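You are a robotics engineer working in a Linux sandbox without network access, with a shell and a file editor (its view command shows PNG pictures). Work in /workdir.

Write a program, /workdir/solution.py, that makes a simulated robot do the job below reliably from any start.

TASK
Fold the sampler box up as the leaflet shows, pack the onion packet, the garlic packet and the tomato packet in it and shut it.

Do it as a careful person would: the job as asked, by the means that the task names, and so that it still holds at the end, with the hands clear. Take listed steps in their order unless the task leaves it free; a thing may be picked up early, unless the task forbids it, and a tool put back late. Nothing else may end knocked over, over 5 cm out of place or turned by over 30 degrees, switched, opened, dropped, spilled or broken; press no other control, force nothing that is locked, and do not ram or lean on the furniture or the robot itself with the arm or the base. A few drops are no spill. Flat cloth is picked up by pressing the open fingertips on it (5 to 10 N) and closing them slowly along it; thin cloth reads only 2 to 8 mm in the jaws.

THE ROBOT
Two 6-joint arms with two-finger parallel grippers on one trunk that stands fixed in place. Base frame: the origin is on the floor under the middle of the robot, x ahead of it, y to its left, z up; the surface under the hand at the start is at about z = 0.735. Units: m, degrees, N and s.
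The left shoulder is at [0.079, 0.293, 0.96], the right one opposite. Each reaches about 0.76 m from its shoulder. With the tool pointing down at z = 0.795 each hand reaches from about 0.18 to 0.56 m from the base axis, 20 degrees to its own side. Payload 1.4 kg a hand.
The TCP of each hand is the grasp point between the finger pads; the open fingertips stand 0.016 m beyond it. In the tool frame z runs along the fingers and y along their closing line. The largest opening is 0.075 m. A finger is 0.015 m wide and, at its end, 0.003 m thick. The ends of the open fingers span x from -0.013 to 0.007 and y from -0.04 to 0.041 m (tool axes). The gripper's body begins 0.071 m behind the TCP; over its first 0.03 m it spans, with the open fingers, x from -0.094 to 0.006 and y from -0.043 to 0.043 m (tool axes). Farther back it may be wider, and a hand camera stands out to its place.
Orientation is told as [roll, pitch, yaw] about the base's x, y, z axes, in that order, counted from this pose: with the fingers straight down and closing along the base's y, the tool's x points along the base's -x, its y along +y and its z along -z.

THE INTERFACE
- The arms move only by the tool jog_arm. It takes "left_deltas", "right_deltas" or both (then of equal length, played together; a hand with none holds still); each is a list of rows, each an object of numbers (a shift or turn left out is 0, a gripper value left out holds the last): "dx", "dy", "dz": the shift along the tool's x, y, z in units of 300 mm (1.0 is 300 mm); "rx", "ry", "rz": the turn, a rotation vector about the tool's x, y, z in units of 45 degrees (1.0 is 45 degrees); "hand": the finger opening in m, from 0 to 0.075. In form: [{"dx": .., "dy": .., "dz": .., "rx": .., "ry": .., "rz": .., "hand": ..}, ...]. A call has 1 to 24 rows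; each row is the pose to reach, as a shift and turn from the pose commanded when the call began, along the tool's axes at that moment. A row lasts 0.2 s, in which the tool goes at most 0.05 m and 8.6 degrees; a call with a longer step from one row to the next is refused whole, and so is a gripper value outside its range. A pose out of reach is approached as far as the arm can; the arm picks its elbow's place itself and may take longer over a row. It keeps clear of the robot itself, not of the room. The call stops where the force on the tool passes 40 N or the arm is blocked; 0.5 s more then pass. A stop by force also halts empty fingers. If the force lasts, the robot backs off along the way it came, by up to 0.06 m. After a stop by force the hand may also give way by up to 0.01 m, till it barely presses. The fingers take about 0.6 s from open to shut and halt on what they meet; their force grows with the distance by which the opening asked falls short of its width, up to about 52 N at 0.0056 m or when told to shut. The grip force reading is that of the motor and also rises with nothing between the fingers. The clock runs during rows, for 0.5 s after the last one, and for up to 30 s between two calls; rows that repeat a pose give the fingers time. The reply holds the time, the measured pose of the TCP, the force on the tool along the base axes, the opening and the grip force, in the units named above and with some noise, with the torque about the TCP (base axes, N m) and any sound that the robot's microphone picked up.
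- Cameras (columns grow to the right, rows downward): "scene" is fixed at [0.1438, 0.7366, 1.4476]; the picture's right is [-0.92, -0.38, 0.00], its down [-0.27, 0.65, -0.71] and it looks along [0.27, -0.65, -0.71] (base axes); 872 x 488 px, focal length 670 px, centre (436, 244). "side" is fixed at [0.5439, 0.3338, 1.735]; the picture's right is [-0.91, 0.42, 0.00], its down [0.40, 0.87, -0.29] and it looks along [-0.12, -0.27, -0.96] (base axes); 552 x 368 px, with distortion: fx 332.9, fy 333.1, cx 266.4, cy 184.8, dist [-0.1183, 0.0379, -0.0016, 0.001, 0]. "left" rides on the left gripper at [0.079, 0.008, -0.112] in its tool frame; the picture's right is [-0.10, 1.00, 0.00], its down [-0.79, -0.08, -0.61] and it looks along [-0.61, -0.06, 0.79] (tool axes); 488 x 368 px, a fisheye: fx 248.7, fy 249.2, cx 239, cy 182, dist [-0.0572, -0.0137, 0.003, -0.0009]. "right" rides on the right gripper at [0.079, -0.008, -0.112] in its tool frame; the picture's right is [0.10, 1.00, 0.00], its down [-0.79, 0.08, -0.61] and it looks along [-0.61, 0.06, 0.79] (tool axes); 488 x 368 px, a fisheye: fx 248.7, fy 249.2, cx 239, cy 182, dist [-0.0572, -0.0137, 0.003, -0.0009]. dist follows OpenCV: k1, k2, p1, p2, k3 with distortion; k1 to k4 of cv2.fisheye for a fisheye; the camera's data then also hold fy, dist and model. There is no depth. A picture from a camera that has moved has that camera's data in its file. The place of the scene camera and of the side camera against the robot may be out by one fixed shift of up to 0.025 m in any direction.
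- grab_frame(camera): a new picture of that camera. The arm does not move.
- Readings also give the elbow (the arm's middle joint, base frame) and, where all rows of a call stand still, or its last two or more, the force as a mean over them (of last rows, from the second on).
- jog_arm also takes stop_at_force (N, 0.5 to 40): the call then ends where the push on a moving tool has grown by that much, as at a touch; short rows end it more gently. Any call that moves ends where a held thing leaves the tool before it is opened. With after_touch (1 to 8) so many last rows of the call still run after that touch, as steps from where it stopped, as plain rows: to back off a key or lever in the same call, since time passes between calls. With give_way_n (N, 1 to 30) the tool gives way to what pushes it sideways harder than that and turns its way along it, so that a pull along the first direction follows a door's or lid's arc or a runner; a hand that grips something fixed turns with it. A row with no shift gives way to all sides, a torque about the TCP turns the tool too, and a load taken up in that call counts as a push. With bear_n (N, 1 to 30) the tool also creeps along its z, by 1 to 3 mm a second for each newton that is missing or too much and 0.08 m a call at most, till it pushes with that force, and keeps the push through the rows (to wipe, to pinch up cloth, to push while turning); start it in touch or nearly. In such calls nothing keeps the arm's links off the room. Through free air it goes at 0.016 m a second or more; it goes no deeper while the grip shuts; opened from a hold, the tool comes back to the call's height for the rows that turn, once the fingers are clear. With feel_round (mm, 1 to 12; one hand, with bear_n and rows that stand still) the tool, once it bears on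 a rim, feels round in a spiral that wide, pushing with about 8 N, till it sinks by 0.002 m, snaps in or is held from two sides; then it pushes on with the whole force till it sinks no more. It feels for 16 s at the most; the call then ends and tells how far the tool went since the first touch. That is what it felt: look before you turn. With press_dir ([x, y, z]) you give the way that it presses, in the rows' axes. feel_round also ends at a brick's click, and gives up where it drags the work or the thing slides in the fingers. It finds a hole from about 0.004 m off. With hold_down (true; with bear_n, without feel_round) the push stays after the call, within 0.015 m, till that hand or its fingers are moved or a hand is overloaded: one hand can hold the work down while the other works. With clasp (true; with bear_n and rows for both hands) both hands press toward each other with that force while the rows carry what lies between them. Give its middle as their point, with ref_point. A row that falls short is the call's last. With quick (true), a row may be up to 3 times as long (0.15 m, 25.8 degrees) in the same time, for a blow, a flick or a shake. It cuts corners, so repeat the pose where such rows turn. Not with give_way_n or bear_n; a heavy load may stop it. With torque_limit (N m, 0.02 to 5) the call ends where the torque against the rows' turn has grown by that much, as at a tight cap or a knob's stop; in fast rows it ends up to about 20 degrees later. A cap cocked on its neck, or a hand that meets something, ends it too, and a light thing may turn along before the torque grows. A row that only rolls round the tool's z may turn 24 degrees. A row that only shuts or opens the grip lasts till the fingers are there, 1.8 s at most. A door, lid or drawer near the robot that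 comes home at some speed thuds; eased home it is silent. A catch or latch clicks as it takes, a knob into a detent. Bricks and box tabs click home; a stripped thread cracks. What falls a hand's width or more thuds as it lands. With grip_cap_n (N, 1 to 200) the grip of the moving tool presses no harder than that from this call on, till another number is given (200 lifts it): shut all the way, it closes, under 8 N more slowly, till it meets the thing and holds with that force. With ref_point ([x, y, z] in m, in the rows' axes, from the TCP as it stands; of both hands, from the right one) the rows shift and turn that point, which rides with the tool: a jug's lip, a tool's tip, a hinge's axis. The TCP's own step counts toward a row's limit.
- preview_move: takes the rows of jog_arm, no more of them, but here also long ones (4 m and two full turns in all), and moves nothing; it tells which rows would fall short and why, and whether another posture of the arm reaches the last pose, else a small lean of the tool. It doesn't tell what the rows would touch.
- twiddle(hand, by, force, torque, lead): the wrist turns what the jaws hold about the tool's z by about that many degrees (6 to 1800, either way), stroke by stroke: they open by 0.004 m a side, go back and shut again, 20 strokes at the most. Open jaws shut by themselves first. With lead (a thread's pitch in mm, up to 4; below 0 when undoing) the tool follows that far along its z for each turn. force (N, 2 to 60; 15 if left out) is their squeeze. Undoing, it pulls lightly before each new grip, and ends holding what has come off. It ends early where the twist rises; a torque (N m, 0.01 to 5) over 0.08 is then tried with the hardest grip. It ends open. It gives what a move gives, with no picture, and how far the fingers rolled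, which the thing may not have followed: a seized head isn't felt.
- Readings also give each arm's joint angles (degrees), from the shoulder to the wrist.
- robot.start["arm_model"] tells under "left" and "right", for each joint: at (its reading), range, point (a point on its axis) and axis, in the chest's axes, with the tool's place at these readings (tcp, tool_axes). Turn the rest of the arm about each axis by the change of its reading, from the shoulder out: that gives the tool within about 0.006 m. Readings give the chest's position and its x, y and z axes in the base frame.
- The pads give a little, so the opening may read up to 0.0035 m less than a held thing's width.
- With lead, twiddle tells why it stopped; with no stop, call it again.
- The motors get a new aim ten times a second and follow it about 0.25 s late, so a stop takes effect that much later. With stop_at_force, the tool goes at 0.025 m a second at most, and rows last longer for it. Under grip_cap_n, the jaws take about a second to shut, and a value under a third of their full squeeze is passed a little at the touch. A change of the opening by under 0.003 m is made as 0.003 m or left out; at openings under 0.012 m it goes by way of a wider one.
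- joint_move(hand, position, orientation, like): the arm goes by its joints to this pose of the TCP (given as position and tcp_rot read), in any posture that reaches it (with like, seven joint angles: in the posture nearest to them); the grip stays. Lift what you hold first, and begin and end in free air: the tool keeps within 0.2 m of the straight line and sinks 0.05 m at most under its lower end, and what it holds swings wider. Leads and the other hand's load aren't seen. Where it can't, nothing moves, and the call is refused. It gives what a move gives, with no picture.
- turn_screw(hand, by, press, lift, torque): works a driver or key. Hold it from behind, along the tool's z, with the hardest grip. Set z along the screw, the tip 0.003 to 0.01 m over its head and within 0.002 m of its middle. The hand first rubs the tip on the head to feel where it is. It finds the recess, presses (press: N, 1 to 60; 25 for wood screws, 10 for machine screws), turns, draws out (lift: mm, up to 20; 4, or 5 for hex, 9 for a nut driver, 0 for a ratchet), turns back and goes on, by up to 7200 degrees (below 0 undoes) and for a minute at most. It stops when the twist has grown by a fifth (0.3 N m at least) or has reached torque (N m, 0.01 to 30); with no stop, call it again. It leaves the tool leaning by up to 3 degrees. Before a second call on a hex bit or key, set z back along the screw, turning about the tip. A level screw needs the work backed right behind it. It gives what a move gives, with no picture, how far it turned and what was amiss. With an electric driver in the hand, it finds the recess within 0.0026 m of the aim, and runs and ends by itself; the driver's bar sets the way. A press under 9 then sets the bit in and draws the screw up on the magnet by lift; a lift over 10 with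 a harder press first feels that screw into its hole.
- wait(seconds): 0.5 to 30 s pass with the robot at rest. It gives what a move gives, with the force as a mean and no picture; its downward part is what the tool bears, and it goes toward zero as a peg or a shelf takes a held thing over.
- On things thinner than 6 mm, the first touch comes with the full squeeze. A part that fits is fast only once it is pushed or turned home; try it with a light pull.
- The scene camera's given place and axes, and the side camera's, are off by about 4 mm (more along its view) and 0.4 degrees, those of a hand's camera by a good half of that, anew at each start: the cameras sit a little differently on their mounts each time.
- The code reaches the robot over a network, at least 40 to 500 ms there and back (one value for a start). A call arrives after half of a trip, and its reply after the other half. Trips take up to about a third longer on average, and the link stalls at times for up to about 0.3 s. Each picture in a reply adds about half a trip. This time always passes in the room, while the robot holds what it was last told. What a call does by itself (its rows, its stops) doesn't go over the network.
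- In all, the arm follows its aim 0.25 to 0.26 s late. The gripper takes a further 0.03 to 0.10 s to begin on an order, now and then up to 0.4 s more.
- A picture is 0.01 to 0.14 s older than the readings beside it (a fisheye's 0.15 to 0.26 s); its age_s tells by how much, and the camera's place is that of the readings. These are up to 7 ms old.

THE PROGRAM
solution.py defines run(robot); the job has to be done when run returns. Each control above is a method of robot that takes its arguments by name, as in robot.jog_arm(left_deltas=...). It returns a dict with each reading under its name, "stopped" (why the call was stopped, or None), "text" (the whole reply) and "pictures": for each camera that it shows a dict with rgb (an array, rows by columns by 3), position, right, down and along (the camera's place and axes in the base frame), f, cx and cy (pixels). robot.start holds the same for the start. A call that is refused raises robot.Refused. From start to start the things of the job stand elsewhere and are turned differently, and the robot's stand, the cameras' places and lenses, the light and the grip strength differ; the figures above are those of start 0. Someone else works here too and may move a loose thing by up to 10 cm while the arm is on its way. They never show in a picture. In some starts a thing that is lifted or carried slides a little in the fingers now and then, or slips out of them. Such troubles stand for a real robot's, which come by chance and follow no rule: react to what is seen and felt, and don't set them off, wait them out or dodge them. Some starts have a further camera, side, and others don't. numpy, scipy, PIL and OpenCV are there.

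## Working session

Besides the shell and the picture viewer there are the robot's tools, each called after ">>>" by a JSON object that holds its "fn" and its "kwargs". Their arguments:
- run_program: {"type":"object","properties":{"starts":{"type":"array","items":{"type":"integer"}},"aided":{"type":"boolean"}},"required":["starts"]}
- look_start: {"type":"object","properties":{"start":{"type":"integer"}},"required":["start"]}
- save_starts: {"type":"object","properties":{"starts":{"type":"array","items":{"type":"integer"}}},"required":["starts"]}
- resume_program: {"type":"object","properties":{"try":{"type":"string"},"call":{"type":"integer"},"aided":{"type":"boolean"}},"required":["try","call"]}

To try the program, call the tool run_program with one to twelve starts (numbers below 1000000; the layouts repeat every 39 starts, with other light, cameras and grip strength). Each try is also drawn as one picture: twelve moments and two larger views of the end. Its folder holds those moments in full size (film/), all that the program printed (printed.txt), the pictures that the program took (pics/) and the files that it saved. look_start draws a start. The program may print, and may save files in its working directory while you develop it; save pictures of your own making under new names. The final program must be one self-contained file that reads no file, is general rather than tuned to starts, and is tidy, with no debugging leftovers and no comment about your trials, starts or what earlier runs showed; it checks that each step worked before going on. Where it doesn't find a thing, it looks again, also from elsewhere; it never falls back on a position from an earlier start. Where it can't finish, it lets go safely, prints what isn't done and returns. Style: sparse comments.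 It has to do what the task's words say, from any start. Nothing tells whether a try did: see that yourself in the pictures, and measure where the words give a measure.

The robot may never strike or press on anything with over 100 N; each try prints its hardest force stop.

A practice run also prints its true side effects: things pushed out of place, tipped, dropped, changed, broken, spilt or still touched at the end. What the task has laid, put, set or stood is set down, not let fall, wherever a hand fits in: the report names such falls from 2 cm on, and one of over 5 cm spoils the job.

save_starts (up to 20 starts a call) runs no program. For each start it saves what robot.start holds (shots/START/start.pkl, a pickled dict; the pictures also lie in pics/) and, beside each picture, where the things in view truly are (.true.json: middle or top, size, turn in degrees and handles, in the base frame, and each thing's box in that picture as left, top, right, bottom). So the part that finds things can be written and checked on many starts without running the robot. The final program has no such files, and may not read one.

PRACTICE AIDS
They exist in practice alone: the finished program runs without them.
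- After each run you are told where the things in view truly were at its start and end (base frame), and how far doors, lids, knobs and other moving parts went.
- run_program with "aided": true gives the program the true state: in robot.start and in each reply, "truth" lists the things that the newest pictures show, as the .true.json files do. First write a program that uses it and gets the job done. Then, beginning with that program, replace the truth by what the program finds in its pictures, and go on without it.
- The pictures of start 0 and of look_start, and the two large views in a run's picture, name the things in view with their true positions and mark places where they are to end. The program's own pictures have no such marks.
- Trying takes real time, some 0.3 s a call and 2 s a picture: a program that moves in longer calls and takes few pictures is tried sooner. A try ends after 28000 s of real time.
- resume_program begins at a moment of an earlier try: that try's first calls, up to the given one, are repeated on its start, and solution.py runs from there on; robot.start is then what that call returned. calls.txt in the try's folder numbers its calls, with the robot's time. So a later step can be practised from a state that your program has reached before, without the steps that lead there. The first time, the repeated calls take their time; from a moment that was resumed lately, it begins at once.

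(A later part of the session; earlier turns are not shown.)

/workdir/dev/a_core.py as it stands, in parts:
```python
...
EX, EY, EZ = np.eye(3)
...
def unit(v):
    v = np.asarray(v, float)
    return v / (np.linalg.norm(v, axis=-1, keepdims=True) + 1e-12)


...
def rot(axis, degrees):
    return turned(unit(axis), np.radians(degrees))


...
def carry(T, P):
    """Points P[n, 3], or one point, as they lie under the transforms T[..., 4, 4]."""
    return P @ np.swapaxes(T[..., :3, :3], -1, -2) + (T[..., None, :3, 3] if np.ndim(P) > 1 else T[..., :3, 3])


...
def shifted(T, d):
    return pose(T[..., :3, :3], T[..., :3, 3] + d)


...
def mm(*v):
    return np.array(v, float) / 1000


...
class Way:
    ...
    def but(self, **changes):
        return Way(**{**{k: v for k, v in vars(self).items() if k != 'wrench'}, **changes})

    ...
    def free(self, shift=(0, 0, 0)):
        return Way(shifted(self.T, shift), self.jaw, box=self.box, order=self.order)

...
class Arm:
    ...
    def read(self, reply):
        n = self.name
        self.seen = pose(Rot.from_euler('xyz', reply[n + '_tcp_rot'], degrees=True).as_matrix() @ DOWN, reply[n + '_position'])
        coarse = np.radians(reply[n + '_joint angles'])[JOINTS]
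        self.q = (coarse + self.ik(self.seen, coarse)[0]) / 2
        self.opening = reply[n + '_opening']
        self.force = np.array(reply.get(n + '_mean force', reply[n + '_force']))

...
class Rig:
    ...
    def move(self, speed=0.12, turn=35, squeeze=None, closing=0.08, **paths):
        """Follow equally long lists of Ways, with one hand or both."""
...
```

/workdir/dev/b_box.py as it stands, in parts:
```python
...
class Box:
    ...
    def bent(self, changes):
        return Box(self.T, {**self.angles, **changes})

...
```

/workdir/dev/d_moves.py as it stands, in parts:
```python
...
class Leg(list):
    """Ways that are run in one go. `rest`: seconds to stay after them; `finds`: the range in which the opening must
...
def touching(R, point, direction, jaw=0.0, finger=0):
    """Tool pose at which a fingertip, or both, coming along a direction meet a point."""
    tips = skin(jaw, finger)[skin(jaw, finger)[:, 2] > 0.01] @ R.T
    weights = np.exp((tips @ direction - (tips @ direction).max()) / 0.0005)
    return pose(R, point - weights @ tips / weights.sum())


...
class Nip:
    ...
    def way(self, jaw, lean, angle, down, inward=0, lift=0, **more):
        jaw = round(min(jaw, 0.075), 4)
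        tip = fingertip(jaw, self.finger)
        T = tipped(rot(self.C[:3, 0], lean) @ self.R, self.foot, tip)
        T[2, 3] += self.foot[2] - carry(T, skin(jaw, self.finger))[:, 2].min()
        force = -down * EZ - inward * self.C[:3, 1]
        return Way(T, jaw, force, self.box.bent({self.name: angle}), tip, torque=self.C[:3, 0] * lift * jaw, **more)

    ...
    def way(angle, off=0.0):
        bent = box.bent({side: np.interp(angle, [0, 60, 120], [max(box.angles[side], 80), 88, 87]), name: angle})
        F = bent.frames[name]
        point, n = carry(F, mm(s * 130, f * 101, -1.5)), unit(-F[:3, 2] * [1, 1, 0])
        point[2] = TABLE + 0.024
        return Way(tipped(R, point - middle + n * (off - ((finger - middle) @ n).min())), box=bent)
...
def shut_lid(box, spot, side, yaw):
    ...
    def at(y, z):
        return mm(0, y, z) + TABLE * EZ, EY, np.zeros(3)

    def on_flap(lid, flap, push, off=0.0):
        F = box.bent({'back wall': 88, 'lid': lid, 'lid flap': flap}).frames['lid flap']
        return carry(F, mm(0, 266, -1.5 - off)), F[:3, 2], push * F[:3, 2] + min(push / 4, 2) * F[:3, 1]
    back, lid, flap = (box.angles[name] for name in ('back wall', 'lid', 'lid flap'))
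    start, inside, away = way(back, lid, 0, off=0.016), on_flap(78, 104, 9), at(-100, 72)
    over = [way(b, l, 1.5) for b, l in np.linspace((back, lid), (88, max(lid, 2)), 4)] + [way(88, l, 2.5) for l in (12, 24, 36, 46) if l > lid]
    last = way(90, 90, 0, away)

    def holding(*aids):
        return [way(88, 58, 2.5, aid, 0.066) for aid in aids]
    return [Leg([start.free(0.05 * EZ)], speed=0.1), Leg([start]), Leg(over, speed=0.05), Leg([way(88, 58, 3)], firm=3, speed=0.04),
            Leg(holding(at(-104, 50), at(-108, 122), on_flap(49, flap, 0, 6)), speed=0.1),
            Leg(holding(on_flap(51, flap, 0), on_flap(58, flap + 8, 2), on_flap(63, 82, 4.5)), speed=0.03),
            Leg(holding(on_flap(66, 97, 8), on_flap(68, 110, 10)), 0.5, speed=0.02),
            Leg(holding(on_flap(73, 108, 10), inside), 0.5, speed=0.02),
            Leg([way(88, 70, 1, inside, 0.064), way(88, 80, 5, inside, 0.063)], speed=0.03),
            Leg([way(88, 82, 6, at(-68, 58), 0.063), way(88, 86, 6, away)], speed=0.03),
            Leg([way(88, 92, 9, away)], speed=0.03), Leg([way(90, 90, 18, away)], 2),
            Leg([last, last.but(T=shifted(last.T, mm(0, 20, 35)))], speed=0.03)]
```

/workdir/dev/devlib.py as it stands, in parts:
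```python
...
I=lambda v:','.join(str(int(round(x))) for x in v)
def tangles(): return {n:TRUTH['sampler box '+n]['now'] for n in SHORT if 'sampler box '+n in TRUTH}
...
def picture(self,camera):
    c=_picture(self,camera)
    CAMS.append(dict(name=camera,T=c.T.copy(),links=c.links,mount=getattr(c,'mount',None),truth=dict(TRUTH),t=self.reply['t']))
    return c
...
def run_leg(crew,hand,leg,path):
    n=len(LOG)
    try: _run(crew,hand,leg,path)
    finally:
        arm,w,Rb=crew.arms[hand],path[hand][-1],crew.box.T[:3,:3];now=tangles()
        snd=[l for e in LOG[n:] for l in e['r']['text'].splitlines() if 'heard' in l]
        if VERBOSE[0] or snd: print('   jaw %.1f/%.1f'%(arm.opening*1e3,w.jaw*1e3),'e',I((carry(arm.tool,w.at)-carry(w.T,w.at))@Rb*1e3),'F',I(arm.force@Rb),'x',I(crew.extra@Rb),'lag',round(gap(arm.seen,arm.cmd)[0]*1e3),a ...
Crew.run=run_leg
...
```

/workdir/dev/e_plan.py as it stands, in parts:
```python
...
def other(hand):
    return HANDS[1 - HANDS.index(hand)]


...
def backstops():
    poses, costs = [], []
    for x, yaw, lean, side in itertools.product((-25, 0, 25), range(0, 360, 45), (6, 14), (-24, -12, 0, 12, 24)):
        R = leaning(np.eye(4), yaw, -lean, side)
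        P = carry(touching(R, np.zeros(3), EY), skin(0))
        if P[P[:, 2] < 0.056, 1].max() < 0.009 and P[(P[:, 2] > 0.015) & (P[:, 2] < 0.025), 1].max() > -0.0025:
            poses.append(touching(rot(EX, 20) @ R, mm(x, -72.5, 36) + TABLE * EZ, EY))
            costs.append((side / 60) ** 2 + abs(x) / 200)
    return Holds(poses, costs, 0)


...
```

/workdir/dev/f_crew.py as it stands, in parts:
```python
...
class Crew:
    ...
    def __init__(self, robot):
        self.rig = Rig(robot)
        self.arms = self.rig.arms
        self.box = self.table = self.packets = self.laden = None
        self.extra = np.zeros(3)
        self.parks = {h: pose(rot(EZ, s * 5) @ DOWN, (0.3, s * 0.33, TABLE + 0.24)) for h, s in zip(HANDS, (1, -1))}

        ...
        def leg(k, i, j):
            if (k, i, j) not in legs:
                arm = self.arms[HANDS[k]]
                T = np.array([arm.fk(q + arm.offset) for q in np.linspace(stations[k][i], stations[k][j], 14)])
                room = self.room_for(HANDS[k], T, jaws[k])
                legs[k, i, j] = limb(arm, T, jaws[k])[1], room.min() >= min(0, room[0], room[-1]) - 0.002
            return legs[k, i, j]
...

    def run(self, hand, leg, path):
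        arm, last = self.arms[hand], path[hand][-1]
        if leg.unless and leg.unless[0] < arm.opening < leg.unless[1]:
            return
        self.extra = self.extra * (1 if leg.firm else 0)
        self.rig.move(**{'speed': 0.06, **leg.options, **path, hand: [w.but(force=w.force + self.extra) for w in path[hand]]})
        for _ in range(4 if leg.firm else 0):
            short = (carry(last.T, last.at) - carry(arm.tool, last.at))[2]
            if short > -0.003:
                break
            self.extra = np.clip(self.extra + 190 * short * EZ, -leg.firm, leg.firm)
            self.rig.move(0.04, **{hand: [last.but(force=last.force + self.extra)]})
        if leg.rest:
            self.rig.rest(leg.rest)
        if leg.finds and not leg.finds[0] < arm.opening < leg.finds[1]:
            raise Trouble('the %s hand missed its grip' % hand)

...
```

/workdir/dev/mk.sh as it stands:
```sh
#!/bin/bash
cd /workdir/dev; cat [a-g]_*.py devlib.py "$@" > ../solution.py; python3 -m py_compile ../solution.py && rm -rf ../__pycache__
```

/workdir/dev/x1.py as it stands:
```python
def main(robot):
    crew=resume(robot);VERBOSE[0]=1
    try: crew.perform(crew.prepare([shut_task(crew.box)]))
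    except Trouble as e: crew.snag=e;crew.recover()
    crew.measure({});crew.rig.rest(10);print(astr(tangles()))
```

View /workdir/runs/069_start0/film.png

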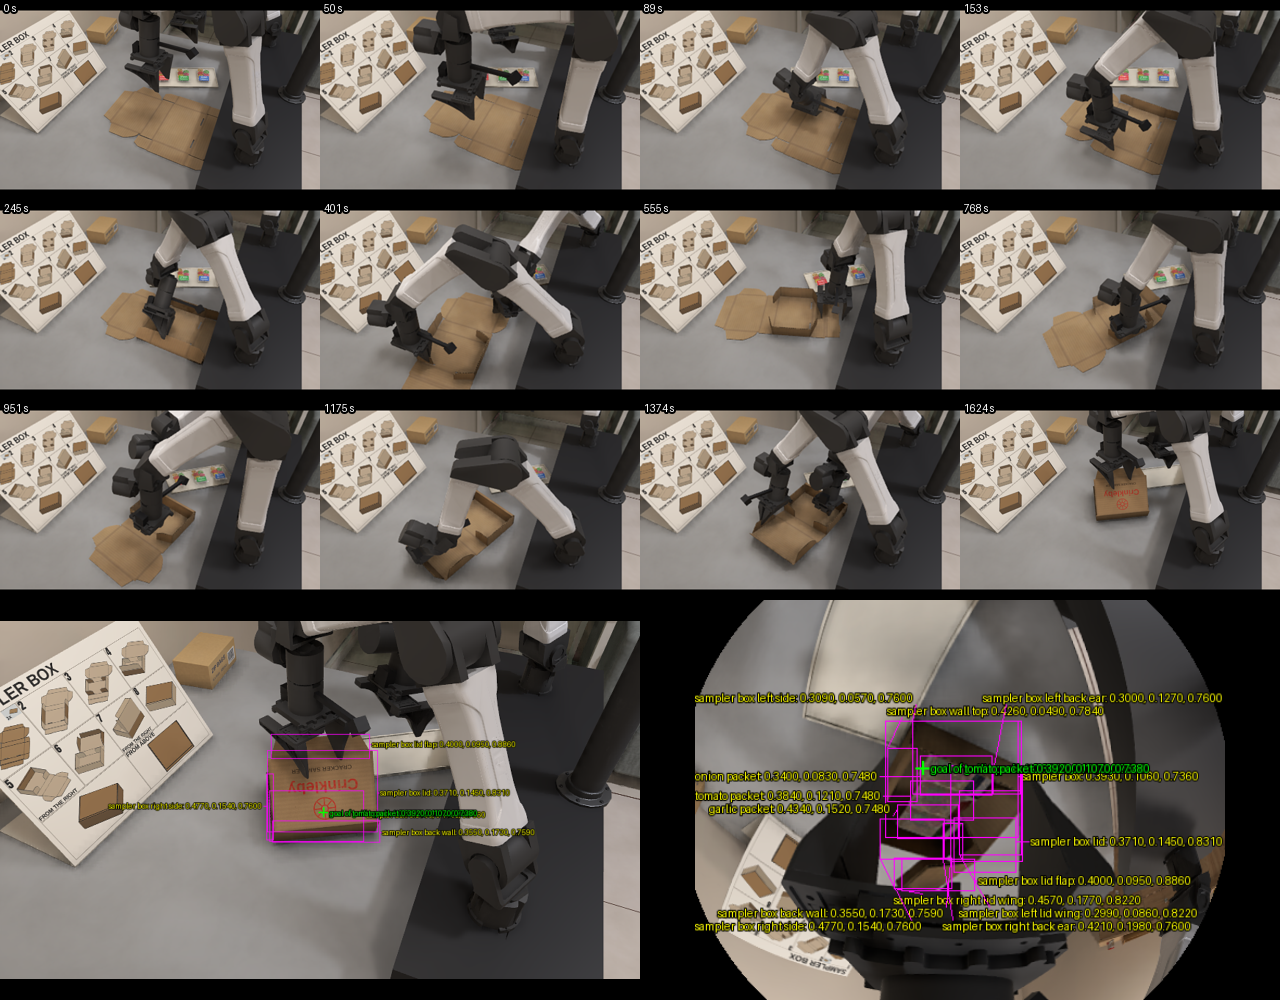

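```bash
cd /workdir/dev; python3 - <<'E'
import re
s=open('d_moves.py').read()
a=s.index("    def on_flap(lid"); 
s=s[:a]+'''    def on_flap(lid, flap, push, off=0.0):
        F = box.bent({'back wall': 88, 'lid': lid, 'lid flap': flap}).frames['lid flap']
        return carry(F, mm(0, 273, -1.5 - off)), F[:3, 2], push * F[:3, 2]
    back, lid, flap = (box.angles[name] for name in ('back wall', 'lid', 'lid flap'))
    start, inside, away = way(back, lid, 0, off=0.016), on_flap(80, 106, 10), at(-100, 72)
    over = [way(b, l, 1.5) for b, l in np.linspace((back, lid), (88, max(lid, 2)), 4)] + [way(88, l, 2.5) for l in (12, 24, 36, 48) if l > lid]
    last = way(90, 90, 0, away)

    def holding(*aids):
        return [way(88, 60, 2.5, aid, 0.066) for aid in aids]
    return [Leg([start.free(0.05 * EZ)], speed=0.1), Leg([start]), Leg(over, speed=0.05), Leg([way(88, 60, 3)], firm=3, speed=0.04),
            Leg(holding(at(-104, 50), at(-104, 108), on_flap(59, flap, 0, 8)), speed=0.1),
            Leg(holding(on_flap(60, flap, 0.5), on_flap(62, flap + 12, 2), on_flap(63, 88, 5)), speed=0.03),
            Leg(holding(on_flap(64, 102, 8), on_flap(65, 114, 10)), 0.5, speed=0.02),
            Leg(holding(on_flap(72, 112, 10), inside), 0.5, speed=0.02),
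            Leg([way(88, 70, 1, inside, 0.064), way(88, 80, 6, inside, 0.063)], speed=0.03),
            Leg([way(88, 82, 7, at(-68, 58), 0.063), way(88, 86, 7, away)], speed=0.03),
            Leg([way(88, 92, 9, away)], speed=0.03), Leg([way(90, 90, 18, away)], 2),
            Leg([last, last.but(T=shifted(last.T, mm(0, 20, 35)))], speed=0.03)]
'''
open('d_moves.py','w').write(s)
s=open('devlib.py').read()
s=s.replace("        arm,w,Rb=crew.arms[hand],path[hand][-1],crew.box.T[:3,:3];now=tangles()\n","        if VERBOSE[0]>1: [crew.rig.picture(c) for c in (other(hand),'scene')]\n        arm,w,Rb=crew.arms[hand],path[hand][-1],crew.box.T[:3,:3];now=tangles()\n")
open('devlib.py','w').write(s)
E
sed -i 's/VERBOSE\[0\]=1/VERBOSE[0]=2/' x1.py; ./mk.sh x1.py st.py; cat mont.py pk.py
```

```text
import sys,cv2,numpy as np,glob
# usage: mont.py cols scale files...
cols=int(sys.argv[1]);s=float(sys.argv[2]);ims=[cv2.imread(f) for f in sys.argv[3:]]
H=int(368*s);ims=[cv2.resize(i,(int(i.shape[1]*H/i.shape[0]),H),interpolation=cv2.INTER_AREA if H<i.shape[0] else cv2.INTER_CUBIC) for i in ims]
for i,f in zip(ims,sys.argv[3:]): cv2.putText(i,f.split('/')[-1][:-4],(4,14),0,.5,(0,255,255),1)
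rows=[np.hstack(ims[i:i+cols]) for i in range(0,len(ims),cols)];W=max(r.shape[1] for r in rows)
cv2.imwrite('/workdir/pics/r.png',np.vstack([np.pad(r,((0,0),(0,W-r.shape[1]),(0,0))) for r in rows]))
import sys,glob,os,pickle
# pk.py RUN name t... -> files nearest after the times
d=sys.argv[1];C=pickle.load(open(d+'/log.pkl','rb'))[2];fs=[f for f in sorted(glob.glob(d+'/pics/*.png'),key=lambda f:int(os.path.basename(f).split('_')[0])) if not os.path.basename(f).startswith('000_')]
for t in sys.argv[3:]:
    print(min([(abs(c['t']-float(t)),f) for f,c in zip(fs,C) if c['name']==sys.argv[2]])[1])
```

>>> {"fn": "resume_program", "kwargs": {"try": "064_start0", "call": 1005, "aided": true}}

```text
start 0: the program ran to its end; ended at 1625 s after 54 calls; force stops 0; side effects: sb tray was pushed out of place; sampler lid is still touched; picture: runs/070_start0/film.png
truly, at the start (base frame, m): sampler box middle [0.281, 0.179, 0.736], turned -93.0 degrees; onion packet middle [0.278, -0.117, 0.751], turned 18.0 degrees; sampler box inside top [0.283, 0.179, 0.738], turned -93.0 degrees; garlic packet middle [0.36, -0.085, 0.751], turned 21.0 degrees; tomato packet middle [0.442, -0.053, 0.751], turned 24.0 degrees; sampler box back wall middle [0.374, 0.174, 0.736], turned to -0.0 degrees (shut 90.0, open 0.0); packet tray middle [0.36, -0.085, 0.74], turned -69.0 degrees; sampler box left back ear middle [0.38, 0.293, 0.736], turned to 0.0 degrees (shut 90.0, open 0.0); sampler box lid middle [0.461, 0.169, 0.736], turned to -0.0 degrees (shut 90.0, open 0.0); sampler box left side middle [0.288, 0.299, 0.736], turned to 0.0 degrees (shut 90.0, open 0.0); sampler box right back ear middle [0.366, 0.054, 0.736], turned to 0.0 degrees (shut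 90.0, open 0.0); sampler box left lid wing middle [0.47, 0.278, 0.736], turned to 0.0 degrees (shut 90.0, open 0.0); sampler box right side middle [0.274, 0.059, 0.736], turned to 0.0 degrees (shut 90.0, open 0.0); sampler box front wall middle [0.188, 0.184, 0.736], turned to -0.0 degrees (shut 90.0, open 0.0); sampler box right lid wing middle [0.458, 0.059, 0.736], turned to 0.0 degrees (shut 90.0, open 0.0); sampler box wall top middle [0.161, 0.186, 0.736], turned to -0.0 degrees (shut 90.0, open 0.0)
truly, at the end (base frame, m): sampler box middle [0.402, 0.098, 0.736], turned 29.0 degrees; onion packet middle [0.348, 0.077, 0.748], turned 30.0 degrees; sampler box inside top [0.401, 0.1, 0.738], turned 29.0 degrees; garlic packet middle [0.444, 0.144, 0.748], turned 29.0 degrees; tomato packet middle [0.394, 0.113, 0.748], turned 31.0 degrees; sampler box lid flap middle [0.402, 0.099, 0.872], turned to 91.1 degrees (shut 90.0, open 0.0); sampler box lid middle [0.376, 0.144, 0.831], turned to 60.7 degrees (shut 90.0, open 0.0); sampler box left lid wing middle [0.304, 0.085, 0.824], turned to 91.4 degrees (shut 90.0, open 0.0); sampler box right lid wing middle [0.464, 0.175, 0.824], turned to 93.0 degrees (shut 90.0, open 0.0); sampler box back wall middle [0.363, 0.167, 0.758], turned to 64.3 degrees (shut 90.0, open 0.0); sampler box left back ear middle [0.309, 0.122, 0.76], turned to 88.3 degrees (shut 90.0, open 0.0); sampler box right back ear middle [0.431, 0.19, 0.76], turned to 89.6 degrees (shut 90.0, open 0.0); sampler box wall top middle [0.434, 0.041, 0.784], turned to 89.9 degrees (shut 90.0, open 0.0); sampler box left side middle [0.318, 0.051, 0.76], turned to 89.7 degrees (shut 90.0, open 0.0); sampler box inner wall middle [0.433, 0.044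, 0.76], turned to 89.3 degrees (shut 90.0, open 0.0); sampler box right side middle [0.486, 0.145, 0.76], turned to 90.4 degrees (shut 90.0, open 0.0)
truly, parts that move: sampler box back wall turns from 90 (shut) to 0 (open) degrees: -0 at the start, -0 to 90.5 on the way, 64.3 at the end; sampler box left back ear turns from 90 (shut) to 0 (open) degrees: 0 at the start, 0 to 90.1 on the way, 88.3 at the end; sampler box lid turns from 90 (shut) to 0 (open) degrees: -0 at the start, -0.1 to 95.4 on the way, 60.7 at the end; sampler box left side turns from 90 (shut) to 0 (open) degrees: 0 at the start, 0 to 89.7 on the way, 89.7 at the end; sampler box right back ear turns from 90 (shut) to 0 (open) degrees: 0 at the start, 0 to 90 on the way, 89.6 at the end; sampler box left lid wing turns from 90 (shut) to 0 (open) degrees: 0 at the start, 0 to 91.5 on the way, 91.4 at the end; sampler box right side turns from 90 (shut) to 0 (open) degrees: 0 at the start, 0 to 90.5 on the way, 90.4 at the end; sampler box front wall turns from 90 (shut) to 0 (open) degrees: -0 at the start, -0 to 89.4 on the way, 89.4 at the end
```

```bash
cd /workdir/dev; R=$(ls -d ../runs/0* | tail -1); cut -c1-190 $R/log.txt; ls $R/pics | tail -34 | tr '\n' ' '
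```

```text
mark r t 1556.2
> lid left z -23,-33,-91 x -97,8,21 hold 1,-79,31 err -13,4,0 t 1562.1 cpu 0.2
   jaw 74.5/75.0 e 0,0,0 F 1,1,3 x 0,0,0 lag 6 
   jaw 74.7/75.0 e -1,0,2 F 0,0,5 x 0,0,0 lag 9 RB90 B90 L44
   jaw 74.9/75.0 e -1,-2,2 F 0,2,5 x 0,0,0 lag 16 RB90 B90 L55
   jaw 65.0/66.0 e 0,-1,0 F -2,2,-1 x 0,0,0 lag 7 RB90 B90 L57 aid e -1,3,-3 box 9,-10,0 0
   jaw 65.2/66.0 e 2,-2,0 F -1,3,-2 x 0,0,0 lag 16 RB90 B90 L61 P92 aid e -1,5,-1 box 8,-9,0 0
   jaw 65.0/66.0 e 4,-7,4 F 1,7,-1 x 0,0,0 lag 25 RB90 B90 L56 P152 aid e -9,25,1 box 10,-14,0 0
   jaw 65.0/66.0 e 5,-9,5 F -1,5,-2 x 0,0,0 lag 23 RB90 B90 L55 P154 aid e -5,39,22 box 10,-15,0 0
   jaw 65.0/63.0 e 9,-13,17 F -3,14,10 x 0,0,0 lag 20 RB90 B90 L58 P151 aid e -4,29,13 box 13,-27,0 0
   jaw 73.3/75.0 e 8,0,-8 F -4,1,4 x 0,0,0 lag 22 RB89 B87 L93 P91 aid e -2,0,-6 box 12,-21,0 0
   jaw 73.3/75.0 e 7,1,-5 F -2,3,8 x 0,0,0 lag 33 RB89 B88 L95 P91 aid e -2,0,-6 box 12,-21,0 0
   jaw 73.4/75.0 e 7,4,-7 F -1,2,17 x 0,0,0 lag 64 RB89 B88 L95 P91 aid e -1,0,-5 box 12,-21,0 0
   jaw 72.9/75.0 e 2,1,-2 F 4,-4,-2 x 0,0,0 lag 7 RB89 B79 L60 P91 aid e 0,0,-4 box 10,-22,0 0
  =  | off: B39/64 L-0/61 P62/91 | 402,98,29 err -16,29,-1 tilt 0 cpu 0.4
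LS90 RS90 LB88 RB90 LF90? RF90? F89? T90 I89 B64 L61 LW91 RW93 P91
1096_scene.json 1096_scene.png 1099_right.json 1099_right.png 1100_scene.json 1100_scene.png 1102_right.json 1102_right.png 1103_scene.json 1103_scene.png 1105_right.json 1105_right.png 1106_scene.json 1106_scene.png 1108_right.json 1108_right.png 1109_scene.json 1109_scene.png 1112_right.json 1112_right.png 1113_scene.json 1113_scene.png 1115_right.json 1115_right.png 1116_scene.json 1116_scene.png 1118_left.json 1118_left.png 1119_right.json 1119_right.png 1122_left.json 1122_left.png 1123_right.json 1123_right.png 
```

```bash
cd /workdir/dev; python3 - <<'E'
s=open('d_moves.py').read()
a=s.index("    back, lid, flap = (box.angles[name] for name in ('back wall', 'lid', 'lid flap'))"); 
s=s[:a]+'''    back, lid, flap = (box.angles[name] for name in ('back wall', 'lid', 'lid flap'))
    start, inside, away = way(back, lid, 0, off=0.016), on_flap(80, 104, 4), at(-100, 72)
    over = [way(b, l, 1.5) for b, l in np.linspace((back, lid), (88, max(lid, 2)), 4)] + [way(88, l, 2.5) for l in (12, 24, 36, 50) if l > lid]
    last = way(90, 90, 0, away)

    def holding(*aids):
        return [way(88, 64, 2.5, aid, 0.066) for aid in aids]
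    return [Leg([start.free(0.05 * EZ)], speed=0.1), Leg([start]), Leg(over, speed=0.05), Leg([way(88, 64, 3)], firm=3, speed=0.04),
            Leg(holding(at(-104, 50), at(-104, 100), on_flap(63, flap, 0, 8)), speed=0.1),
            Leg(holding(on_flap(64, flap, 0.5), on_flap(65, flap + 12, 2), on_flap(66, 92, 3.5), on_flap(67, 108, 4)), firm=5, speed=0.03),
            Leg(holding(on_flap(73, 108, 4), inside), firm=5, speed=0.02),
            Leg([way(88, 72, 2, inside, 0.064), way(88, 80, 7, inside, 0.063)], firm=5, speed=0.03),
            Leg([way(88, 82, 7, at(-68, 58), 0.063), way(88, 86, 7, away)], speed=0.03),
            Leg([way(88, 92, 9, away)], speed=0.03), Leg([way(90, 90, 18, away)], 2),
            Leg([last, last.but(T=shifted(last.T, mm(0, 20, 35)))], speed=0.03)]
'''
open('d_moves.py','w').write(s)
s=open('e_plan.py').read()
s=s.replace("touching(rot(EX, 20) @ R,","touching(rot(EX, 10) @ R,")
open('e_plan.py','w').write(s)
s=open('f_crew.py').read()
a=s.index("    def run(self, hand, leg, path):");b=s.index("        if leg.rest:")
s=s[:a]+'''    def run(self, hand, leg, path):
        if leg.unless and leg.unless[0] < self.arms[hand].opening < leg.unless[1]:
            return
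        if leg[-1].aid:
            hand = other(hand)
        arm, last = self.arms[hand], path[hand][-1]
        direction = unit(last.force) if leg[-1].aid else -EZ
        self.extra *= bool(leg.firm)
        self.rig.move(**{'speed': 0.06, **leg.options, **path, hand: [w.but(force=w.force + self.extra * direction) for w in path[hand]]})
        for _ in range(4 if leg.firm else 0):
            short = (carry(last.T, last.at) - carry(arm.tool, last.at)) @ direction
            if short < 0.003:
                break
            self.extra = min(self.extra + 190 * short, leg.firm)
            self.rig.move(0.04, **{hand: [last.but(force=last.force + self.extra * direction)]})
'''+s[b:]
s=s.replace("self.extra = np.zeros(3)","self.extra = 0.0")
open('f_crew.py','w').write(s)
s=open('devlib.py').read()
s=s.replace("'x',I(crew.extra@Rb)","'x %.1f'%crew.extra")
open('devlib.py','w').write(s)
E
./mk.sh x1.py st.py
```

```text
(no output)
```

>>> {"fn": "resume_program", "kwargs": {"try": "064_start0", "call": 1005, "aided": true}}

```text
start 0: the program ran to its end; ended at 1618 s after 49 calls; force stops 0; side effects: sb tray was pushed out of place; picture: runs/071_start0/film.png
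truly, at the start (base frame, m): sampler box middle [0.281, 0.179, 0.736], turned -93.0 degrees; onion packet middle [0.278, -0.117, 0.751], turned 18.0 degrees; sampler box inside top [0.283, 0.179, 0.738], turned -93.0 degrees; garlic packet middle [0.36, -0.085, 0.751], turned 21.0 degrees; tomato packet middle [0.442, -0.053, 0.751], turned 24.0 degrees; sampler box back wall middle [0.374, 0.174, 0.736], turned to -0.0 degrees (shut 90.0, open 0.0); packet tray middle [0.36, -0.085, 0.74], turned -69.0 degrees; sampler box left back ear middle [0.38, 0.293, 0.736], turned to 0.0 degrees (shut 90.0, open 0.0); sampler box lid middle [0.461, 0.169, 0.736], turned to -0.0 degrees (shut 90.0, open 0.0); sampler box left side middle [0.288, 0.299, 0.736], turned to 0.0 degrees (shut 90.0, open 0.0); sampler box right back ear middle [0.366, 0.054, 0.736], turned to 0.0 degrees (shut 90.0, open 0.0); sampler box left lid wing middle [0.47, 0.278, 0.736], turned to 0.0 degrees (shut 90.0, open 0.0); sampler box right side middle [0.274, 0.059, 0.736], turned to 0.0 degrees (shut 90.0, open 0.0); sampler box front wall middle [0.188, 0.184, 0.736], turned to -0.0 degrees (shut 90.0, open 0.0); sampler box right lid wing middle [0.458, 0.059, 0.736], turned to 0.0 degrees (shut 90.0, open 0.0); sampler box wall top middle [0.161, 0.186, 0.736], turned to -0.0 degrees (shut 90.0, open 0.0)
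truly, at the end (base frame, m): sampler box middle [0.395, 0.13, 0.736], turned 33.0 degrees; onion packet middle [0.343, 0.108, 0.748], turned 33.0 degrees; sampler box inside top [0.395, 0.132, 0.738], turned 33.0 degrees; garlic packet middle [0.433, 0.178, 0.748], turned 32.0 degrees; tomato packet middle [0.386, 0.145, 0.748], turned 34.0 degrees; sampler box lid middle [0.392, 0.136, 0.78], turned to 95.4 degrees (shut 90.0, open 0.0); sampler box wall top middle [0.432, 0.075, 0.784], turned to 89.7 degrees (shut 90.0, open 0.0); sampler box back wall middle [0.357, 0.189, 0.76], turned to 87.5 degrees (shut 90.0, open 0.0); sampler box left lid wing middle [0.316, 0.084, 0.762], turned to 91.1 degrees (shut 90.0, open 0.0); sampler box inner wall middle [0.43, 0.078, 0.76], turned to 89.4 degrees (shut 90.0, open 0.0); sampler box lid flap middle [0.427, 0.082, 0.758], turned to 84.2 degrees (shut 90.0, open 0.0); sampler box left side middle [0.315, 0.077, 0.76], turned to 89.8 degrees (shut 90.0, open 0.0); sampler box front wall middle [0.433, 0.072, 0.76], turned to 89.4 degrees (shut 90.0, open 0.0); sampler box right lid wing middle [0.469, 0.184, 0.762], turned to 93.1 degrees (shut 90.0, open 0.0); sampler box right side middle [0.476, 0.183, 0.76], turned to 90.4 degrees (shut 90.0, open 0.0); packet tray middle [0.294, -0.108, 0.74], turned -54.0 degrees
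truly, parts that move: sampler box back wall turns from 90 (shut) to 0 (open) degrees: -0 at the start, -0 to 90.5 on the way, 87.5 at the end; sampler box left back ear turns from 90 (shut) to 0 (open) degrees: 0 at the start, 0 to 90.1 on the way, 89.5 at the end; sampler box lid turns from 90 (shut) to 0 (open) degrees: -0 at the start, -0.1 to 95.4 on the way, 95.4 at the end; sampler box left side turns from 90 (shut) to 0 (open) degrees: 0 at the start, 0 to 89.8 on the way, 89.8 at the end; sampler box right back ear turns from 90 (shut) to 0 (open) degrees: 0 at the start, 0 to 90 on the way, 89.4 at the end; sampler box left lid wing turns from 90 (shut) to 0 (open) degrees: 0 at the start, 0 to 91.5 on the way, 91.1 at the end; sampler box right side turns from 90 (shut) to 0 (open) degrees: 0 at the start, 0 to 90.5 on the way, 90.4 at the end; sampler box front wall turns from 90 (shut) to 0 (open) degrees: -0 at the start, -0 to 89.4 on the way, 89.4 at the end
```

```bash
cd /workdir/dev; R=$(ls -d ../runs/0* | tail -1); cut -c1-190 $R/log.txt; python3 mont.py 4 0.85 $(ls $R/pics/*_right.png | sort -t/ -k5 -n | tail -12 | head -8)
```

```text
mark r t 1556.2
> lid left z -23,-33,-91 x -97,8,21 hold -22,-79,32 err -13,4,0 t 1562.5 cpu 0.2
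   jaw 74.5/75.0 e 1,0,0 F 0,0,3 x 0.0 lag 6 
   jaw 74.7/75.0 e 0,0,2 F 0,0,5 x 0.0 lag 8 RB90 B90 L46
   jaw 74.9/75.0 e 1,-3,1 F -6,3,4 x 0.6 lag 11 RB90 B90 L61
   jaw 65.0/66.0 e 1,-1,-1 F -1,2,-1 x 0.0 lag 6 RB90 B90 L63 aid e -1,2,-4 box 10,-10,0 0
   jaw 65.0/66.0 e 2,-2,-1 F -1,4,-2 x 0.0 lag 16 RB90 B90 L64 P106 aid e 0,1,4 box 10,-10,0 0
   jaw 65.2/66.0 e 2,0,-3 F 1,3,-2 x 0.0 lag 18 RB89 B86 L80 P106 aid e 0,4,6 box 10,-10,0 0
   jaw 62.5/63.0 e 2,3,-2 F -3,9,7 x 0.0 lag 14 RB90 B90 L77 P114 aid e 0,4,4 box 10,-9,0 0
   jaw 72.9/75.0 e 2,3,-9 F -5,2,6 x 0.0 lag 18 RB89 B87 L94 P86 aid e -1,-1,-6 box 10,-10,0 0
   jaw 73.1/75.0 e 2,4,-5 F -4,3,9 x 0.0 lag 29 RB89 B88 L95 P84 aid e -1,-1,-5 box 10,-10,0 0
   jaw 73.3/75.0 e 2,7,-7 F -1,2,17 x 0.0 lag 61 RB89 B88 L95 P84 aid e -1,-1,-4 box 10,-10,0 0
   jaw 72.7/75.0 e 2,1,-2 F 3,-3,-2 x 0.0 lag 7 RB89 B88 L95 P84 aid e 0,-1,-4 box 10,-10,0 0
  =  | off: B39/88 L-0/95 P62/84 | 395,130,33 err -11,4,0 tilt 0 cpu 0.3
LS90 RS90 LB90? RB89? LF90? RF90? F89 T90 I89 B88 L95 LW91 RW93 P84
```

>>> {"fn": "resume_program", "kwargs": {"try": "064_start0", "call": 1029, "aided": true}}

```text
start 0: the program ran to its end; ended at 1666 s after 52 calls; force stops 0; side effects: sb tray was pushed out of place; sampler flap is still touched; picture: runs/072_start0/film.png
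truly, at the start (base frame, m): sampler box middle [0.281, 0.179, 0.736], turned -93.0 degrees; onion packet middle [0.278, -0.117, 0.751], turned 18.0 degrees; sampler box inside top [0.283, 0.179, 0.738], turned -93.0 degrees; garlic packet middle [0.36, -0.085, 0.751], turned 21.0 degrees; tomato packet middle [0.442, -0.053, 0.751], turned 24.0 degrees; sampler box back wall middle [0.374, 0.174, 0.736], turned to -0.0 degrees (shut 90.0, open 0.0); packet tray middle [0.36, -0.085, 0.74], turned -69.0 degrees; sampler box left back ear middle [0.38, 0.293, 0.736], turned to 0.0 degrees (shut 90.0, open 0.0); sampler box lid middle [0.461, 0.169, 0.736], turned to -0.0 degrees (shut 90.0, open 0.0); sampler box left side middle [0.288, 0.299, 0.736], turned to 0.0 degrees (shut 90.0, open 0.0); sampler box right back ear middle [0.366, 0.054, 0.736], turned to 0.0 degrees (shut 90.0, open 0.0); sampler box left lid wing middle [0.47, 0.278, 0.736], turned to 0.0 degrees (shut 90.0, open 0.0); sampler box right side middle [0.274, 0.059, 0.736], turned to 0.0 degrees (shut 90.0, open 0.0); sampler box front wall middle [0.188, 0.184, 0.736], turned to -0.0 degrees (shut 90.0, open 0.0); sampler box right lid wing middle [0.458, 0.059, 0.736], turned to 0.0 degrees (shut 90.0, open 0.0); sampler box wall top middle [0.161, 0.186, 0.736], turned to -0.0 degrees (shut 90.0, open 0.0)
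truly, at the end (base frame, m): sampler box middle [0.409, 0.085, 0.736], turned 25.0 degrees; onion packet middle [0.36, 0.049, 0.748], turned 24.0 degrees; sampler box inside top [0.408, 0.087, 0.738], turned 25.0 degrees; garlic packet middle [0.461, 0.113, 0.748], turned 29.0 degrees; tomato packet middle [0.401, 0.102, 0.748], turned 28.0 degrees; sampler box lid flap middle [0.407, 0.09, 0.899], turned to 5.7 degrees (shut 90.0, open 0.0); sampler box lid middle [0.386, 0.134, 0.831], turned to 61.0 degrees (shut 90.0, open 0.0); sampler box left lid wing middle [0.31, 0.08, 0.824], turned to 89.2 degrees (shut 90.0, open 0.0); sampler box right lid wing middle [0.476, 0.158, 0.824], turned to 90.5 degrees (shut 90.0, open 0.0); sampler box back wall middle [0.375, 0.157, 0.758], turned to 63.5 degrees (shut 90.0, open 0.0); sampler box left back ear middle [0.318, 0.115, 0.759], turned to 89.2 degrees (shut 90.0, open 0.0); sampler box right back ear middle [0.444, 0.175, 0.76], turned to 88.3 degrees (shut 90.0, open 0.0); sampler box left side middle [0.322, 0.044, 0.76], turned to 91.1 degrees (shut 90.0, open 0.0); sampler box wall top middle [0.437, 0.025, 0.784], turned to 89.4 degrees (shut 90.0, open 0.0); sampler box right side middle [0.496, 0.126, 0.76], turned to 90.4 degrees (shut 90.0, open 0.0); sampler box inner wall middle [0.436, 0.029, 0.76], turned to 89.7 degrees (shut 90.0, open 0.0)
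truly, parts that move: sampler box back wall turns from 90 (shut) to 0 (open) degrees: -0 at the start, -0 to 90.6 on the way, 63.5 at the end; sampler box left back ear turns from 90 (shut) to 0 (open) degrees: 0 at the start, 0 to 124.1 on the way, 89.2 at the end; sampler box lid turns from 90 (shut) to 0 (open) degrees: -0 at the start, -0.1 to 92.6 on the way, 61 at the end; sampler box left side turns from 90 (shut) to 0 (open) degrees: 0 at the start, 0 to 91.2 on the way, 91.1 at the end; sampler box right back ear turns from 90 (shut) to 0 (open) degrees: 0 at the start, 0 to 111 on the way, 88.3 at the end; sampler box left lid wing turns from 90 (shut) to 0 (open) degrees: 0 at the start, 0 to 91.5 on the way, 89.2 at the end; sampler box right side turns from 90 (shut) to 0 (open) degrees: 0 at the start, 0 to 90.5 on the way, 90.4 at the end; sampler box front wall turns from 90 (shut) to 0 (open) degrees: -0 at the start, -0 to 90.5 on the way, 89.4 at the end
```

```bash
cd /workdir/dev; R=$(ls -d ../runs/0* | tail -1); cut -c1-190 $R/log.txt; cat c_table.py; cat off.py thaw.py dry.py
```

```text
mark r t 1603.6
> lid left z 0,-36,-93 x -100,0,0 hold 3,-79,32 err -10,6,-1 t 1611.0 cpu 0.4
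   jaw 75.1/75.0 e 1,0,0 F 1,0,3 x 0.0 lag 7 
   jaw 74.9/75.0 e -1,2,16 F 0,12,14 x 0.0 lag 22 LB93 RB94 B64 L61
   jaw 75.1/75.0 e 4,-12,25 F -3,7,14 x 3.0 lag 45 LB124 B75 L58 LW85 RW92
   jaw 65.2/66.0 e 6,-9,17 F 0,1,4 x 0.0 lag 15 LB123 B78 L58 LW89 RW92 aid e -3,0,-8 box 10,-31,0 0
   jaw 65.0/66.0 e 7,-9,16 F -2,5,4 x 0.0 lag 6 LB123? B78 L58 LW89 RW92 P91 aid e -2,-2,-7 box 10,-31,0 0
   jaw 65.0/66.0 e 7,-9,15 F -1,3,3 x 0.0 lag 5 LB123? B77 L60 LW89 RW92 P100 aid e 1,9,8 box 10,-31,0 0
   jaw 62.6/63.0 e 8,-13,13 F -3,4,8 x 0.0 lag 30 LB123? B84 L69 LW89 RW91 P120 aid e -1,2,-7 box 9,-32,0 0
   jaw 73.1/75.0 e 7,-10,9 F -3,0,9 x 0.0 lag 43 LB123? B85 L75 LW89 RW91 aid e -5,-4,-12 box 9,-36,0 0
   jaw 73.1/75.0 e 6,-10,11 F -2,2,11 x 0.0 lag 55 LB123? B86 L78 LW89 RW91 P35 aid e -5,-10,-14 box 8,-34,0 0
   jaw 73.3/75.0 e 4,0,-4 F -1,0,16 x 0.0 lag 80 LB123? B87 L93 LW89 RW91 P-24 aid e -4,-9,-11 box 8,-25,0 0
   jaw 72.5/75.0 e 1,0,-1 F 4,-4,-2 x 0.0 lag 7 LB123? B77 L60 LW89 RW91 P-4 aid e -2,-6,-6 box 6,-26,0 0
  =  | off: B52/64 L50/61 P49/6 | 409,85,25 err -14,54,8 tilt 0 cpu 0.4
LS91 RS90 LB89 RB88 LF90? RF90? F89? T89 I90 B64 L61 LW89 RW90 P6


# ---------------------------------------------------------------- the table and the packets

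PACKETS = {'onion': 2, 'garlic': 1, 'tomato': 0}
TRAY_TOP = TABLE + 0.006


def packet_print(name, yaw, cell):
    """What a packet shows from above in red, green and blue: three of its rings and its label, and nothing round them."""
    n = int(0.056 / cell)
    x, y = np.tensordot(rot(EZ, -yaw)[:2, :2], np.mgrid[-n:n + 1, -n:n + 1] * cell * 1000, 1)
    parts = [(0, np.hypot(x + 11.4, y - 2.5) - 11), (0, np.hypot(x - 11.8, y + 6.6) - 11), (1, np.hypot(x + 13.2, y + 19.5) - 11.5),
             (PACKETS[name], np.maximum(np.abs(x) - 21, np.abs(y - 24) - 10))]
    inks = np.zeros(x.shape + (3,), np.float32)
    for ink, beyond in parts:
        inks[..., ink] += np.clip(0.5 - beyond / 4, 0, 1)
    return (1.6 * inks - 0.6 * ((np.abs(x) < 27) & (np.abs(y) < 44))[..., None]).astype(np.float32) / inks.sum()


def find_packet(cams, name, around, radius, cell=0.002, height=TRAY_TOP):
    """The pose of a packet's underside, with x across it, and how well the pictures match it (1 at best)."""
    n = int((radius + 0.056) / cell)
    grid = np.mgrid[-n:n + 1, -n:n + 1, 0:1].reshape(3, 2 * n + 1, -1).transpose(1, 2, 0) * cell + [*around[:2], height + 0.014]
    views = [cam.sample(grid, cam.inks()) for cam in cams]
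    seen = np.maximum(sum(valid * 1.0 for valid, _ in views), 1)
    inks = (sum(inks * valid[..., None] for valid, inks in views) / seen[..., None]).astype(np.float32)

    def match(yaw):
        _, score, _, (j, i) = cv2.minMaxLoc(cv2.matchTemplate(inks, packet_print(name, yaw, cell), cv2.TM_CCORR))
        return score, yaw, i + int(0.056 / cell), j + int(0.056 / cell)
    yaw = max(map(match, range(-180, 180, 12)))[1]
    score, yaw, i, j = max(map(match, yaw + np.arange(-8, 8.1, 2)))
    return pose(rot(EZ, yaw), (*grid[i, j, :2], height)), score


def covering(T, V):
    """The cells of the plan that a convex outline V covers under a transform."""
    cells = np.zeros(Plan.X.shape, np.uint8)
    return cv2.fillConvexPoly(cells, np.int32(Plan.cells(carry(T, V))[:, ::-1] * 16), 1, shift=4) > 0


def tray_under(packets):
    corners = np.array([(1, 1, 0), (1, -1, 0), (-1, -1, 0), (-1, 1, 0)]) * mm(60, 68, 0)
    return np.any([covering(T, corners) for T in packets], 0)


def map_table(cams, box, packets):
    """Lines that most views agree on give the table's near edge and the foot of what stands at its back."""
    slopes = []
    for cam in cams:
        valid, light = cam.sample(Plan.POINTS, cam.layers()[1])
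        slope = np.abs([cv2.Sobel(light, -1, 0, 1), cv2.Sobel(light, -1, 1, 0)]) / 8
        slopes.append(np.ma.array(np.minimum(slope, 0.06), mask=[cv2.erode(np.uint8(valid), None) == 0] * 2))
    across, along = np.ma.median(np.ma.array(slopes), 0).filled(0.06)
    tray = tray_under(packets)
    known = cv2.dilate(np.uint8(tray | np.any([covering(box.frames[n], PANELS[n].V) for n in NAMES], 0)), np.ones((9, 9))) > 0
    line = np.ma.array(cv2.GaussianBlur(across, (1, 5), 1), mask=known)
    line = np.min([np.ma.median(line[:, (Plan.Y[0] > a) & (Plan.Y[0] < b)], 1).filled(1) for a, b in ((-0.3, 0.1), (0.1, 0.45), (0.47, 0.64))], 0)
    xs = Plan.X[:, 0]
    edge = max([0.13, *xs[(line > 0.012) & (xs < 0.42)]]) - 0.004
    busy = (cv2.GaussianBlur(np.hypot(across, along), (0, 0), 2) > 0.022) & ~known & (Plan.X > 0.52) & (np.abs(Plan.Y - 0.16) < 0.46)
    _, labels, stats, _ = cv2.connectedComponentsWithStats(np.uint8(busy))
    return Table(edge, tray, np.maximum.accumulate(busy & (stats[labels, cv2.CC_STAT_AREA] > 250), 0))


class Table:
    """What else stands on the table: distances from anything at all, and from anything tall."""

    def __init__(self, edge, low, tall):
        self.edge, self.tall = edge, tall
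        self.room, self.headroom = (cv2.distanceTransform(np.uint8(~m), cv2.DIST_L2, 5) * Plan.CELL for m in (low | tall, tall))

    @staticmethod
    def at(grid, P):
        i, j = np.moveaxis(np.clip(Plan.cells(P).round().astype(int), 0, np.array(grid.shape) - 1), -1, 0)
        return grid[i, j]

    def hindrance(self, T, spheres, jaw):
        """inf for strokes T[n, k] in which a finger would miss the table or meet a thing on it, or the arm would."""
        tips = carry(T, np.array([fingertip(jaw, 1), fingertip(jaw, -1)]))
        bad = (tips[..., 2] < TABLE + 0.003) & (tips[..., 0] < self.edge + 0.015)
        bad |= (tips[..., 2] < TABLE + 0.035) & (self.at(self.room, tips) < 0.012)
        body = spheres[..., 9:19, :]
        height = body[..., 2] - body[..., 3] - TABLE
        low = (height < 0.012) | ((height < 0.04) & (self.at(self.room, body) < body[..., 3] + 0.005))
        return np.where(bad.any((1, 2)) | low.any((1, 2)) | (self.overhead(spheres).min(1) < 0), np.inf, 0)

    def overhead(self, spheres):
        return (self.at(self.headroom, spheres) - spheres[..., 3] + 0.15 * (spheres[..., 2] - TABLE) - 0.01).min(-1)

    def clearance(self, box, places):
        """How much room the box would have at each of the places."""
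        G, home = planar(places), box.home
        rim, floor = carry(G, home.cloud()[::3]), carry(G, PANELS['floor'].V)
        return np.minimum(np.minimum(self.at(self.room, rim), rim[..., 0] - 0.12).min(-1), floor[..., 0].min(-1) - self.edge + 0.03)
import sys,os,glob,json,pickle,time
sys.path.insert(0,'/workdir')
for _f in sorted(glob.glob('/workdir/dev/[a-g]_*.py')): exec(compile(open(_f).read(),_f,'exec'))
from rect import truth
np.set_printoptions(precision=1,suppress=True,linewidth=180)
def start(i): return pickle.load(open(f'/workdir/shots/{i}/start.pkl','rb'))
def draw(cam,box,s=1.5):
    im=cv2.resize(cam.rgb,None,fx=s,fy=s);e=Edges(cam,box);o,st,cl=e.search(1.5)
    for u,f,x in zip(e.u,e.free,st): cv2.circle(im,tuple(((u+.5)*s).astype(int)),1,((0,255,0) if f else (0,200,255)) if x>.5 else (255,0,0),-1)
    return im
def sheet(ims,cols,name='/workdir/pics/r.png'):
    H=min(i.shape[0] for i in ims);ims=[cv2.resize(i,(i.shape[1]*H//i.shape[0],H),interpolation=cv2.INTER_AREA) for i in ims]
    rows=[np.hstack(ims[i:i+cols]) for i in range(0,len(ims),cols)];W=max(r.shape[1] for r in rows)
    cv2.imwrite(name,np.vstack([np.pad(r,((0,0),(0,W-r.shape[1]),(0,0))) for r in rows])[...,::-1])
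def loadpic(f):
    d=json.load(open(f[:-4]+'.json'));d['rgb']=cv2.imread(f)[...,::-1].copy();return d
def runcams(d):
    """cameras of a run, as they were made in it"""
    st,LOG,CAMS=pickle.load(open(d+'/log.pkl','rb'))[:3];fs=[f for f in sorted(glob.glob(d+'/pics/*.png'),key=lambda f:int(os.path.basename(f).split('_')[0])) if not os.path.basename(f).startswith('000_')]
    arms={h:Arm(h,st) for h in HANDS};out=[]
    for f,c in zip(fs,CAMS):
        e=[e for e in LOG if e['r']['t']<=c['t']][-1]
        for a in arms.values(): a.read(e['r'])
        cam=Camera(loadpic(f),arms.get(c['name']));cam.links=c['links'];cam.info=c;cam.file=f;out.append(cam)
    return arms,out
def truebox(th):
    t=th['sampler box'];return Box.lying(*t['centre'][:2],t['yaw'],{n:th.get('sampler box '+n,{}).get('now',0.) for n in NAMES[1:]})
# thaw.py RUN T [RUN T ...] -> st.py with STATES keyed by time; prints the call numbers
import sys,pickle,glob,re,numpy as np
out={}
for run,t in zip(sys.argv[1::2],sys.argv[2::2]):
    d='/workdir/runs/'+run;t=float(t)
    st,LOG,C,M=pickle.load(open(d+'/log.pkl','rb'))
    e=min(LOG,key=lambda e:abs(e['r']['t']-t));t=e['r']['t']
    marks=[(float(l.split()[3]),l.split()[1]) for l in open(d+'/log.txt') if l.startswith('mark')]
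    tag=([m for m in marks if m[0]<=t+.01] or marks[:1])[-1][1]
    g={};exec(open(d+'/state_%s.py'%tag).read(),g);S=g['STATE']
    S['arms']={h:dict(qc=a['qc'].tolist(),qg=a['qg'].tolist(),way=np.array(a['way']).tolist(),w=a['w'].tolist(),jaw=a.get('jaw',0.)) for h,a in e['arms'].items()}
    TT={}
    for x in LOG:
        if x['r']['t']<=t: TT.update({k['name']:k for k in x['r'].get('truth',[])})
    S['truth']=TT
    if 'box' in e and e['box']: S['place'],S['angles']=e['box']
    else:
        errs=[[float(v) for v in re.search(r'err (\S+)',l).group(1).split(',')] for l in open(d+'/log.txt') if l.startswith('>') and float(re.search(r' t (\S+)',l).group(1))<=t]
        b=TT['sampler box'];S['place']=(np.array([*b['centre'][:2],b['yaw']])+np.array(errs[-1])/[1e3,1e3,1]).tolist()
        S['angles']={k:float(TT.get('sampler box '+k,{}).get('now',0.)) for k in S['angles']}
    S['clicks']=sum(l.count('click') for x in LOG if x['r']['t']<=t for l in x['r']['text'].splitlines() if 'heard' in l) or S['clicks']
    call=[l.split()[0] for l in open(d+'/calls.txt') if l[0].isdigit() and abs(float(l.split()[1])-t)<.051 and 'grab' not in l and 'preview' not in l]
    print(run,'call',call,'t',t);out[t]=S
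open('/workdir/dev/st.py','w').write('STATES=%r\n'%out)
from lays import *
I=lambda v:','.join(str(int(round(x))) for x in v)
SH=lambda n:''.join(w[0] for w in n.split()).upper()
class Fake:
    def __init__(s,i): s.start=start(i%39)
class Dry(Job):
    def recover(s): pass
    def measure(s,spans): pass
    def seek(s,n): return s.packets[n]
    def take(s,n,t): return True
    def perform(s,task):
        o=task.options(s,s.box.place,4)
        if not o: print('X',SH(task.name),end=' ');raise Trouble('none')
        c,hand,i,hold=o[0];n=task.name;a=s.box.angles;legs=task.strokes[i];slide=task.touch in (['left side','right side'],['floor','front wall','back wall','lid'])
        if slide: print('~' if len(task.touch)==2 else 'drag',end='');return hand
        c>.85 and print('%s%s%.1f'%(SH(n),hand[0],c),end=' ')
        top=max(w.box.angles.get(n,0) for l in legs for w in l)
        if 'ear' in n: ch={n:.62*(top-12)}
        elif n in('left side','right side') or 'wing' in n: ch={n:25 if a[n]<4 else 52 if a[n]<40 else 72 if a[n]<60 else 88}
        elif n=='lid flap': ch={n:30 if a[n]<4 else 60}
        elif task.touch==['inner wall','wall top','front wall']: 
            if max(w.box.angles['front wall'] for l in legs for w in l)>80: s.rig.clicks=1;ch={}
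            else: ch={'wall top':20 if a['wall top']<4 else 62}
        elif task.touch==['inner wall','wall top']: ch={'front wall':40,'wall top':35}
        elif 'wing' in task.touch[-1]: ch={}
        elif n=='lid': ch={'back wall':43}
        else: ch={}
        if task.touch==['left lid wing','right lid wing']: ch={'back wall':25}
        s.box=s.box.bent(ch);return hand
    def slide(s,t):
        r=Job.slide(s,t)
        if r: print('(%s)'%I(s.box.place*[100,100,1]),end=' ')
        return r
if __name__=='__main__':
  D=layouts()
  for k in map(int,sys.argv[1:]):
    j=Dry(Fake(k));j.box,j.packets,j.table=D[k];box=j.box;t0=time.time()
    print('#',k,I(box.place*[100,100,1]),'edge %.2f:'%j.table.edge,end=' ')
    try:
        for f in j.steps()[1:]: f()
    except Trouble as e: print('FAIL',e,end=' ')
    print('%.0fs'%(time.time()-t0),flush=True)
```

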